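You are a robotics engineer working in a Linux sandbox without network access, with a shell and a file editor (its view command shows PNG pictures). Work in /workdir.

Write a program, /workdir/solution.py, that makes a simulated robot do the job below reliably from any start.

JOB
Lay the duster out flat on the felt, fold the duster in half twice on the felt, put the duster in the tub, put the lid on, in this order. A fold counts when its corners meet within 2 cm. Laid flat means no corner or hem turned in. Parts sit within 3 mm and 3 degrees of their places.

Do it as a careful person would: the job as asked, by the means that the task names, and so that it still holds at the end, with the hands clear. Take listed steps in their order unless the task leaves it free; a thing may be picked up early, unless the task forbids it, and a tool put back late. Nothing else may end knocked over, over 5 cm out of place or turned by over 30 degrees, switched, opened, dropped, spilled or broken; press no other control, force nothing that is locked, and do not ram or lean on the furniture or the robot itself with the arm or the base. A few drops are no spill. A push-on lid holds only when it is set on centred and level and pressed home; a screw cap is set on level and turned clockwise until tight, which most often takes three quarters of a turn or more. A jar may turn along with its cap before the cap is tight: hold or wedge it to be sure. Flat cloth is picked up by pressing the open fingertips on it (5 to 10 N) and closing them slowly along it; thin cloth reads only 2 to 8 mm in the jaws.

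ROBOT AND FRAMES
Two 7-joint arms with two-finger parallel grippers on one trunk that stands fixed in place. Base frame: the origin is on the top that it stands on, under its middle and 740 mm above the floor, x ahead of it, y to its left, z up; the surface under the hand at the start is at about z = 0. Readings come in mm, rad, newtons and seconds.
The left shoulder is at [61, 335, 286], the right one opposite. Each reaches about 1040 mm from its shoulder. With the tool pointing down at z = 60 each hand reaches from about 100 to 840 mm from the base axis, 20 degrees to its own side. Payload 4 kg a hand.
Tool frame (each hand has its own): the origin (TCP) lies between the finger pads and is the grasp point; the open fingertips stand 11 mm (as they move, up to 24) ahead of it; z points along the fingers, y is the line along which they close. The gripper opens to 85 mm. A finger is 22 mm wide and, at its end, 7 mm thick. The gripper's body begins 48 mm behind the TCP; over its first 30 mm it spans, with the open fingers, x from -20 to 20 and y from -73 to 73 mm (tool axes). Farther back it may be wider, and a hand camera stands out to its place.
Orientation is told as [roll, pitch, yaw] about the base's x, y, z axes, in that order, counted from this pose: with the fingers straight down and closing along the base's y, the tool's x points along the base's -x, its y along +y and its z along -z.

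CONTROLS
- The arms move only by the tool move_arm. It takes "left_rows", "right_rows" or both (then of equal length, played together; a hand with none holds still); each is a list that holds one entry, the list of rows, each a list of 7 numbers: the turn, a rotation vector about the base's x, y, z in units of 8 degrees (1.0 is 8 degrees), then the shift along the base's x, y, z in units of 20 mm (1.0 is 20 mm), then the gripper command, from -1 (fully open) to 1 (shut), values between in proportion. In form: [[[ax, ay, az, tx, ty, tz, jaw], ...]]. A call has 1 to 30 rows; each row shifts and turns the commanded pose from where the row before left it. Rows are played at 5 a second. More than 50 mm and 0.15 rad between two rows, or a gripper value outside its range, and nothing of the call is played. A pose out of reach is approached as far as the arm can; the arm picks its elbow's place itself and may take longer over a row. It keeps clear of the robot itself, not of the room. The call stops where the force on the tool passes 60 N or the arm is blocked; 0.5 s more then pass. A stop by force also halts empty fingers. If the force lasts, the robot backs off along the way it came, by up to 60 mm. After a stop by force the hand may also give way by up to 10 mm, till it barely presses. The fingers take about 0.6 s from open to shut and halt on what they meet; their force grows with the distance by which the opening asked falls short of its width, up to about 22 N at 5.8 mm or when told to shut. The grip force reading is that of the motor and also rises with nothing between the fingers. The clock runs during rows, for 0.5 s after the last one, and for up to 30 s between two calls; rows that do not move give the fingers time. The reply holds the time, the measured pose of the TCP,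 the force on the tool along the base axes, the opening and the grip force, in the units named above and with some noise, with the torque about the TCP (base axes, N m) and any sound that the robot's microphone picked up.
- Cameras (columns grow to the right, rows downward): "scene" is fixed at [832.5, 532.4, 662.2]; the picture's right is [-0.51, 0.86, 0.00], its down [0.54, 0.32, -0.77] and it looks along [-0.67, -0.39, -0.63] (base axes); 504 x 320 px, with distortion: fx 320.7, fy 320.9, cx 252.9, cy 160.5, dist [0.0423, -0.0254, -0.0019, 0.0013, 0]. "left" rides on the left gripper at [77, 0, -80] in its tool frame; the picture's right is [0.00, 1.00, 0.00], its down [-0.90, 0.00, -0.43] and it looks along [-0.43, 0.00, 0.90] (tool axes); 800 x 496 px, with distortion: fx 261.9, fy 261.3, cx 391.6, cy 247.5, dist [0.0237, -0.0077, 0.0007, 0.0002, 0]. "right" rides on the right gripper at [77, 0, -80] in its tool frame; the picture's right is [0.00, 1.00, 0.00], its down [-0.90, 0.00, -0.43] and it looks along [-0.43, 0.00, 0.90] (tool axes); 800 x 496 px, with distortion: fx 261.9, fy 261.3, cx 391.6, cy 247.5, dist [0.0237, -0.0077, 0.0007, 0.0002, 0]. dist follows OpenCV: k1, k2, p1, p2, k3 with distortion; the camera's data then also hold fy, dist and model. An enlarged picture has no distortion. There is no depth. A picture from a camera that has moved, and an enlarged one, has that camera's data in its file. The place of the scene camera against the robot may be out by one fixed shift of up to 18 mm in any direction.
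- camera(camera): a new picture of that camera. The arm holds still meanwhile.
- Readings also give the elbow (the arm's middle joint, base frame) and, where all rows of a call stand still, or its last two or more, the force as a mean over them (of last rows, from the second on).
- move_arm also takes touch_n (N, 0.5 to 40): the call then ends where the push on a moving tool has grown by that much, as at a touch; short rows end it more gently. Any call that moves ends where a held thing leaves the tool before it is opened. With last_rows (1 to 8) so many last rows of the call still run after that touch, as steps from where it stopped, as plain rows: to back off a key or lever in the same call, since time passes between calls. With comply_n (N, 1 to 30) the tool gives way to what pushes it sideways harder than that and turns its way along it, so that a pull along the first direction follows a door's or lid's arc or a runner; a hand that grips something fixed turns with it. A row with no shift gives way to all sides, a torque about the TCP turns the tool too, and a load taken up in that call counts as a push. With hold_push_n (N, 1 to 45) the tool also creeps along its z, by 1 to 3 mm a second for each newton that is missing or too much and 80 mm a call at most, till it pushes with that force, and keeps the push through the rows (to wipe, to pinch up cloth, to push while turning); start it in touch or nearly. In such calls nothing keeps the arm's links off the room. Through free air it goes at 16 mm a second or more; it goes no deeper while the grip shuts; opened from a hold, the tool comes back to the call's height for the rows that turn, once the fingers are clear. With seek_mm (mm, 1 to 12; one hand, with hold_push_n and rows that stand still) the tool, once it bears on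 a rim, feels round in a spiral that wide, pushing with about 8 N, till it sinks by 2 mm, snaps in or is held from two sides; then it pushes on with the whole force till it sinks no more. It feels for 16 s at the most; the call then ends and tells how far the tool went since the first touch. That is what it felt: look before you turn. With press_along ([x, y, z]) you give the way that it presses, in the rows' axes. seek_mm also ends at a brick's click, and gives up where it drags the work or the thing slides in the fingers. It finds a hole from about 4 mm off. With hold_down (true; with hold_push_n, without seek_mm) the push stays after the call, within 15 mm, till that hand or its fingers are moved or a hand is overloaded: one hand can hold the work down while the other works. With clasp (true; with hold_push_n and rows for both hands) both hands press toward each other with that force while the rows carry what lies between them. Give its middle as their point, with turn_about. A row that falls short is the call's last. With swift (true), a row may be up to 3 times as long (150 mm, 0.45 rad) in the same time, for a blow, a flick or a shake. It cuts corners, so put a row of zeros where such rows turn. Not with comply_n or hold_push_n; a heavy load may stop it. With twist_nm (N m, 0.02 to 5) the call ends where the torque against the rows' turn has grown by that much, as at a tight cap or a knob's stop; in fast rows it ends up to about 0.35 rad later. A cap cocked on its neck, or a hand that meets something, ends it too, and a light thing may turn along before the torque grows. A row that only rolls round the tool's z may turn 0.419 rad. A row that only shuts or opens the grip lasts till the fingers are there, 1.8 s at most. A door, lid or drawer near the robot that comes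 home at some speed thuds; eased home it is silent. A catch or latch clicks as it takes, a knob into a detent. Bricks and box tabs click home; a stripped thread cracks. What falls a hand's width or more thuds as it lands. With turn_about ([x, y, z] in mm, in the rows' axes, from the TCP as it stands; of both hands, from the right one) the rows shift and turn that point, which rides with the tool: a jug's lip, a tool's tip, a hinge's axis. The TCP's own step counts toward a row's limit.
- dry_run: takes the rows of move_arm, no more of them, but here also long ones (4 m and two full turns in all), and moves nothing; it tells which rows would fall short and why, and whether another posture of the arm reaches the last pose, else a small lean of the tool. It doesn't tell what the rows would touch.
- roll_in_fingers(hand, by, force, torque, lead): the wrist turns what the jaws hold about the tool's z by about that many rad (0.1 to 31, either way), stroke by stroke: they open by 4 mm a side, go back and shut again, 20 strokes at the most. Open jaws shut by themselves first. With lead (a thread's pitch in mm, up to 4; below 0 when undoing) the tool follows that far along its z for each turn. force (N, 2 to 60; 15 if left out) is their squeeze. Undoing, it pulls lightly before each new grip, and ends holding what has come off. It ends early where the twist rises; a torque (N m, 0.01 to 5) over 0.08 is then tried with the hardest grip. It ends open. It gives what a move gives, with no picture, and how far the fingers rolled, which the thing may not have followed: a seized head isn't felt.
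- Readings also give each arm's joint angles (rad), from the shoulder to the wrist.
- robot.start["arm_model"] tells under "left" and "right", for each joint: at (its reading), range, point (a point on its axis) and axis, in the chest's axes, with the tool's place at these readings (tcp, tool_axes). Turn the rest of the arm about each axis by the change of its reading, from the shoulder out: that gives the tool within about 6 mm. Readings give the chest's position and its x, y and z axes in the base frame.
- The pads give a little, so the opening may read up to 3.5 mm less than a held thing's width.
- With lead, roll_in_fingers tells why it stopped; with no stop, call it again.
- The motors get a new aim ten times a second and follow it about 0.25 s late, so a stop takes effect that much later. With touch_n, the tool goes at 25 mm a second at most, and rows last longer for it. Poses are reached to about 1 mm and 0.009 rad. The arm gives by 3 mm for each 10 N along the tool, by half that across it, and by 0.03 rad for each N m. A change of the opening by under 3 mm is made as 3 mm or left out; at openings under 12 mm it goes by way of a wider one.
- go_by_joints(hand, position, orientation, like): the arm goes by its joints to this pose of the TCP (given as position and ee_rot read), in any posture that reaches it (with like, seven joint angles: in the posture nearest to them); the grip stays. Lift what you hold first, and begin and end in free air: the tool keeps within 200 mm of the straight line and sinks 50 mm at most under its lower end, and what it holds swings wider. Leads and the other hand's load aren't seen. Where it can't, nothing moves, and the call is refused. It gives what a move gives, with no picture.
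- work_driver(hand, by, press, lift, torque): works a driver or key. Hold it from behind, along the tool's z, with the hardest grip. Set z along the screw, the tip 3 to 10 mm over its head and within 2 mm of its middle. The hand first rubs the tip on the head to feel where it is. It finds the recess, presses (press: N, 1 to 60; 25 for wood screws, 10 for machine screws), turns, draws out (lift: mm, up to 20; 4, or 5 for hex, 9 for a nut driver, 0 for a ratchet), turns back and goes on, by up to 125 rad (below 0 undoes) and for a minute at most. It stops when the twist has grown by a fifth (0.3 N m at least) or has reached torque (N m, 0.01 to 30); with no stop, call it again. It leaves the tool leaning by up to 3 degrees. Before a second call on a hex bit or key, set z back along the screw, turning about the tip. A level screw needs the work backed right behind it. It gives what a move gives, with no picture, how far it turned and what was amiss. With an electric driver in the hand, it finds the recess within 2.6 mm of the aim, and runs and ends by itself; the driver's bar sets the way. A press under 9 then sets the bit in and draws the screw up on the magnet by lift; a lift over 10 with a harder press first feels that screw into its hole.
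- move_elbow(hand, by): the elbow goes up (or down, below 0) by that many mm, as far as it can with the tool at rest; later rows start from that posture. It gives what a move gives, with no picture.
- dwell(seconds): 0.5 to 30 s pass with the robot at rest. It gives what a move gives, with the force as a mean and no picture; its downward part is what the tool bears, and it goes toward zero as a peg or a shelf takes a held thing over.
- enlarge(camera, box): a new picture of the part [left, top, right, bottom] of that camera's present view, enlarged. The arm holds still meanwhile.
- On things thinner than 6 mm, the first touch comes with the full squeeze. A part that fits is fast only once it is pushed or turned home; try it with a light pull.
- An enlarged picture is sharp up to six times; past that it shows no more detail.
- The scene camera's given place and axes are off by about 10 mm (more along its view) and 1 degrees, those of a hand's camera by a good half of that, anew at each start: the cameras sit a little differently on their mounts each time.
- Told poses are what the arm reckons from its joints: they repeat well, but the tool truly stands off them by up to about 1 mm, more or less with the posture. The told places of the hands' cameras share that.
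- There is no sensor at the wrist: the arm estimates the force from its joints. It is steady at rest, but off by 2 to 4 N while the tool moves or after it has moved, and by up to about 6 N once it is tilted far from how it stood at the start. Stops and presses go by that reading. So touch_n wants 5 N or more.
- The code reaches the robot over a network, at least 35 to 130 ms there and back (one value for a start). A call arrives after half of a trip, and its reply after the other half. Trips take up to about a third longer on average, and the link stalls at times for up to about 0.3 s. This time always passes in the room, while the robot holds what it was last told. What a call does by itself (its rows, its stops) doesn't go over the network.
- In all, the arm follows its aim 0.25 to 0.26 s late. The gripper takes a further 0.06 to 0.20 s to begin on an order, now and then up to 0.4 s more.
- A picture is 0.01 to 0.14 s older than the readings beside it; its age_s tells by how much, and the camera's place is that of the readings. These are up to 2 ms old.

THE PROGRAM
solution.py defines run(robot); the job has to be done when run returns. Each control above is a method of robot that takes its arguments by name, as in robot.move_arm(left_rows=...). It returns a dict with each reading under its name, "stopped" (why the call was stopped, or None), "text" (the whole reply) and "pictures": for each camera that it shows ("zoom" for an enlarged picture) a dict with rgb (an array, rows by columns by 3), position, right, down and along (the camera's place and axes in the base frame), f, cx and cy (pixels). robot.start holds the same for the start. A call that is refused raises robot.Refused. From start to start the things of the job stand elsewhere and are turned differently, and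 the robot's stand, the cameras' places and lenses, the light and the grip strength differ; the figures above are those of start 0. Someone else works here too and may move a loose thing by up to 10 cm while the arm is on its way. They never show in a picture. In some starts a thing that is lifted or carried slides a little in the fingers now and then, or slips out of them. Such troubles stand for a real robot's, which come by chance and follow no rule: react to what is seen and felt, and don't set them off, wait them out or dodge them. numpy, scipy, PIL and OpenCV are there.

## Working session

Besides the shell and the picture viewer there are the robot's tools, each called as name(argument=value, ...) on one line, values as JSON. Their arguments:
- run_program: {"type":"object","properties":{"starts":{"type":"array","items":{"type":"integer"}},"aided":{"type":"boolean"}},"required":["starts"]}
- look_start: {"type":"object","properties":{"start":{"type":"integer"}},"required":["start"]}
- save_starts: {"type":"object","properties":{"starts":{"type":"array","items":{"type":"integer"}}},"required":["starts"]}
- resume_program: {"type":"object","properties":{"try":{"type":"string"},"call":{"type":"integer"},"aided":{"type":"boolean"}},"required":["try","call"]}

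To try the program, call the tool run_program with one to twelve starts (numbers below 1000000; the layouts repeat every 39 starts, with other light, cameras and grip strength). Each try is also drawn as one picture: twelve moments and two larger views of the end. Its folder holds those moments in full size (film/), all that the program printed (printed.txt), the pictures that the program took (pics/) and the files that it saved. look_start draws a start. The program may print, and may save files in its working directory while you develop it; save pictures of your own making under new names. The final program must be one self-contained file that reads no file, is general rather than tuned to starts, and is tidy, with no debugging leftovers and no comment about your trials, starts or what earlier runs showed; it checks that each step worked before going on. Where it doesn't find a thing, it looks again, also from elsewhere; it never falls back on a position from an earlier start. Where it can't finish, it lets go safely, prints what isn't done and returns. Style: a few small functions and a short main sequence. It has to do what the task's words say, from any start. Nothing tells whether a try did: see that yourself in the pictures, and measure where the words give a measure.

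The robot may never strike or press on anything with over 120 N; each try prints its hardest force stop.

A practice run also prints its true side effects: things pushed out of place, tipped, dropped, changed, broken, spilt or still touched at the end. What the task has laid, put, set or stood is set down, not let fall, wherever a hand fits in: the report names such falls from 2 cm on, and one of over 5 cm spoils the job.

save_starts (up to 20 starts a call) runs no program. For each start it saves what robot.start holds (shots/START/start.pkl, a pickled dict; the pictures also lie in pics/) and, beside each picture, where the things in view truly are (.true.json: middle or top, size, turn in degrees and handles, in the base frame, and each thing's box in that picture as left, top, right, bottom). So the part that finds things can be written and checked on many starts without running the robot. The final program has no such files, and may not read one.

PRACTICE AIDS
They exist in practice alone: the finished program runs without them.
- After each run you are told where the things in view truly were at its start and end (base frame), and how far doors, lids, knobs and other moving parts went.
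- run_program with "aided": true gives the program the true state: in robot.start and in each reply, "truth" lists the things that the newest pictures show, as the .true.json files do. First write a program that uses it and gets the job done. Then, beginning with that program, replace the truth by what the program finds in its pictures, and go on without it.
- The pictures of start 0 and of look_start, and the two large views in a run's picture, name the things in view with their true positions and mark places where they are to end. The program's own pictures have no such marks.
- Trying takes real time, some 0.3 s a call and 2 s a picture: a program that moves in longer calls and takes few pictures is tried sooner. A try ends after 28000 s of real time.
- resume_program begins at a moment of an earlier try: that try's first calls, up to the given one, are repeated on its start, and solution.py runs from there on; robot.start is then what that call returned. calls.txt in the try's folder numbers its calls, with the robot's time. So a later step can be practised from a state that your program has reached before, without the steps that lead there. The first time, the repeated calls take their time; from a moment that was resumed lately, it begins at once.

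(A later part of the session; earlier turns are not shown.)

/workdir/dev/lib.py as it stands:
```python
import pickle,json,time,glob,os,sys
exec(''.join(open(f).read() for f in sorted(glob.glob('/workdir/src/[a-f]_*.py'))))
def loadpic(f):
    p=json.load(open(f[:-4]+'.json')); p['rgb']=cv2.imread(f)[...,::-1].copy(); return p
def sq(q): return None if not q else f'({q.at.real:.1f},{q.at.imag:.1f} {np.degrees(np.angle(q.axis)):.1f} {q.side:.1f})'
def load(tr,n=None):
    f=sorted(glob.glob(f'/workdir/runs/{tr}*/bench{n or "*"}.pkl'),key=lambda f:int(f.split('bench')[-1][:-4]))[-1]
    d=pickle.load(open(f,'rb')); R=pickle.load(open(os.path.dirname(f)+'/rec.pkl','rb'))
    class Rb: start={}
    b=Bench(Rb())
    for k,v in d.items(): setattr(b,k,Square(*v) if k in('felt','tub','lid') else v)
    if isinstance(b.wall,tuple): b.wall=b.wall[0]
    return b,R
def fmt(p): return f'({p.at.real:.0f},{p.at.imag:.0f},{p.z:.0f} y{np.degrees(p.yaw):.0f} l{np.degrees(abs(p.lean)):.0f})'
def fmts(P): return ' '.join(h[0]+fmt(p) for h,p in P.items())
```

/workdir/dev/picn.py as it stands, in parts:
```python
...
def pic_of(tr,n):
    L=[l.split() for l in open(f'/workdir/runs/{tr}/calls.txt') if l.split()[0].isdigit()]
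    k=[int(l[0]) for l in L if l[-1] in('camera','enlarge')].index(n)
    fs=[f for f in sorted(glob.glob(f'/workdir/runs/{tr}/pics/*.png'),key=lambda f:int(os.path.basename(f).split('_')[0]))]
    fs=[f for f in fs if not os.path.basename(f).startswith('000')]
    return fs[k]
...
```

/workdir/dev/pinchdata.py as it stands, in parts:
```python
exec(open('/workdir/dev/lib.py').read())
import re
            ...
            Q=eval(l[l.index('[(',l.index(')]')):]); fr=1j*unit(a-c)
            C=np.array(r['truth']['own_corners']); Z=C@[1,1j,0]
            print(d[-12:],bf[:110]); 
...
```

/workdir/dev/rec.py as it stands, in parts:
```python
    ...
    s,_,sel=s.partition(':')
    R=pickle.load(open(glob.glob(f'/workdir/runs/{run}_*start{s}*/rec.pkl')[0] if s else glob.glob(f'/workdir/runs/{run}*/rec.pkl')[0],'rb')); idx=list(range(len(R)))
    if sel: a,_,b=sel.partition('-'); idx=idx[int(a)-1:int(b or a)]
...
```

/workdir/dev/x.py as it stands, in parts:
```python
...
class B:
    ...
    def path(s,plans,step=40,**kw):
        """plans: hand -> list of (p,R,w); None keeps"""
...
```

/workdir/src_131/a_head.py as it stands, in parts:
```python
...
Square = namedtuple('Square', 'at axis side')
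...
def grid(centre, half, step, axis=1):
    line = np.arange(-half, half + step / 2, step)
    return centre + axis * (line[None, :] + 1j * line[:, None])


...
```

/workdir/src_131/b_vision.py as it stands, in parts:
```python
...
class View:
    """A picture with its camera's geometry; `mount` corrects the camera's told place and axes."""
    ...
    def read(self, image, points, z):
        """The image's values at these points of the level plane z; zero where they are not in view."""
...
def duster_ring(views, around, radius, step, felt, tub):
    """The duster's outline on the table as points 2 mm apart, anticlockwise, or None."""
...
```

View /workdir/view/m.png

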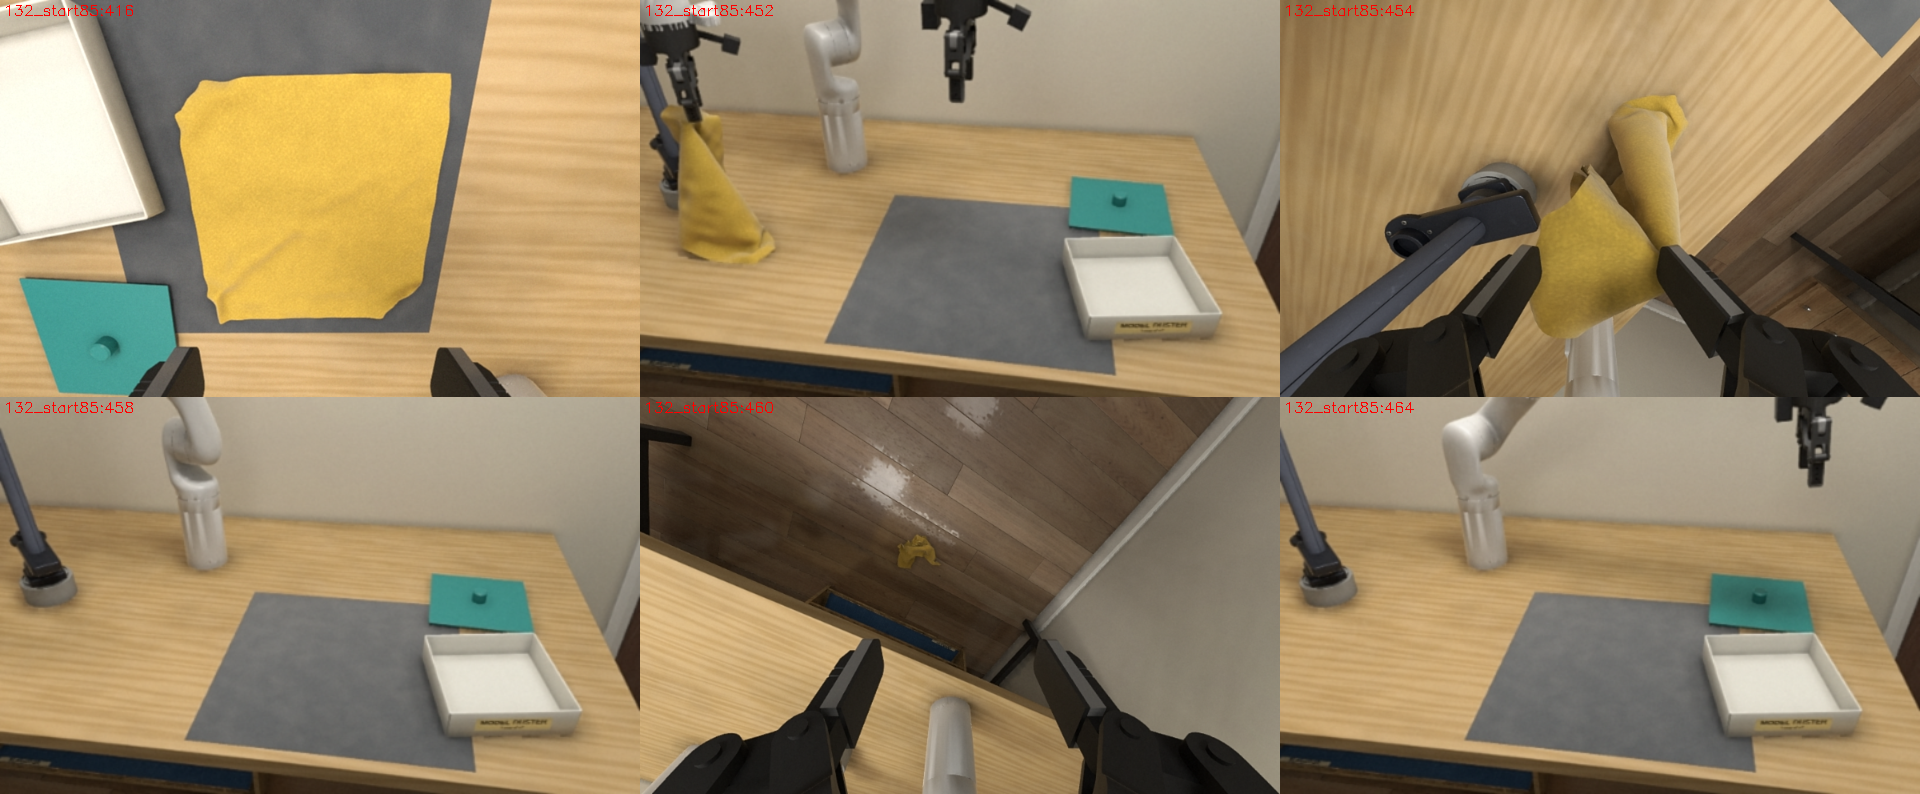

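```bash
cd /workdir; cat > dev/pk.py <<'EOF'
# pk.py RUN... : all packets with true corners, enhanced
exec(open('/workdir/dev/lib.py').read()); sys.path.insert(0,'/workdir/dev'); from picn import pic_of
ims=[]; W=int(os.environ.get('W',460)); cols=int(os.environ.get('C',4)); WID=float(os.environ.get('WID',148.5))
for run in sys.argv[1:]:
  for d in sorted(glob.glob(f'/workdir/runs/{run}*')):
    tr=os.path.basename(d); R=pickle.load(open(d+'/rec.pkl','rb')); last=None
    for k,r in enumerate(R):
        ch=[c for c in r.get('checks',[]) if c[1]==WID]
        if not ch or not r['truth'] or (os.environ.get('OK') and not ch[0][2]): continue
        C=np.array(r['truth']['own_corners']); Z=C@[1,1j,0]
        if last is not None and abs(Z-last).max()<4: continue
        last=Z; b=pickle.load(open(f'{d}/bench{r["n"]}.pkl','rb')); p=loadpic(pic_of(tr,r['n']))
        v=min((View(p,m) for m in b['mounts'].values()),key=lambda v:abs(duster_ring([v],r['ring'].mean(),200,1.2,Square(*b['felt']),None).mean()-r['ring'].mean()))
        way=ch[0][0]; s=0.45 if WID<200 else 0.75; P=grid(r['ring'].mean(),230*s,s,way*-1j)[::-1]; im=v.read(v.rgb,P,2)
        g=im[...,1]+im[...,2]; med=np.median(g[v.read(v.blue,P,2)<-0.16]); e=np.clip(150+(g/med-1)*400,0,255)
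        im=np.ascontiguousarray(np.dstack([e]*3).astype(np.uint8))
        for z in Z: q=(z-P[0,0])/(way*-1j)/s; cv2.circle(im,(int(q.real),int(-q.imag)),4,(0,0,255),1)
        D=np.linalg.norm(C[:,None]-C[None],axis=2); sp=D.max() if WID<200 else np.sort(D,1)[:,1].max()
        im=cv2.resize(im,(W,W),interpolation=cv2.INTER_AREA); cv2.putText(im,f'{tr[:3]}/{tr[9:]}#{k+1} ok{int(ch[0][2])} sp{sp:.0f}',(3,15),0,0.5,(0,255,255),1); ims.append(im)
a,z=map(int,os.environ.get('SEL','0 99').split()); print(len(ims)); ims=ims[a:z]
while len(ims)%cols: ims.append(ims[0]*0)
cv2.imwrite('/workdir/view/m.png',np.vstack([np.hstack(ims[i:i+cols]) for i in range(0,len(ims),cols)]))
EOF
python dev/pk.py 121 132
```

```text
Traceback (most recent call last):
  File "/workdir/dev/pk.py", line 12, in <module>
    last=Z; b=pickle.load(open(f'{d}/bench{r["n"]}.pkl','rb')); p=loadpic(pic_of(tr,r['n']))
                                                                          ~~~~~~^^^^^^^^^^^
  File "/workdir/dev/picn.py", line 5, in pic_of
    k=[int(l[0]) for l in L if l[-1] in('camera','enlarge')].index(n)
ValueError: 24 is not in list
```

View /workdir/view/m.png

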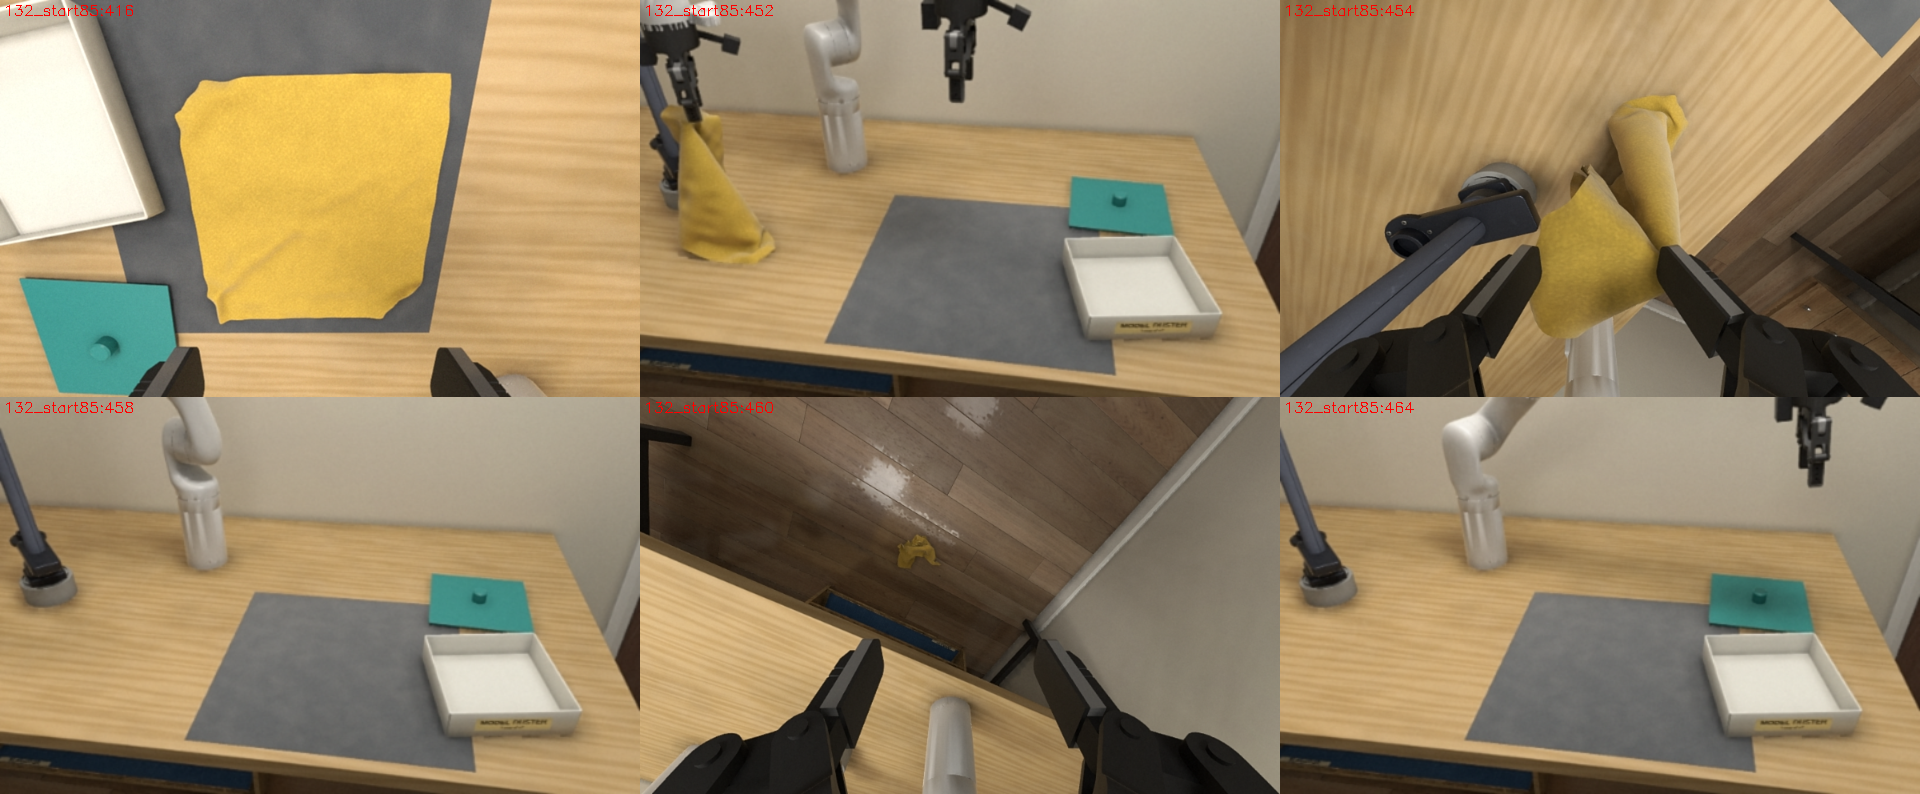

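```bash
cd /workdir; python dev/pk.py 132 098_start41 098_start39 098_start55
```

```text
11
```

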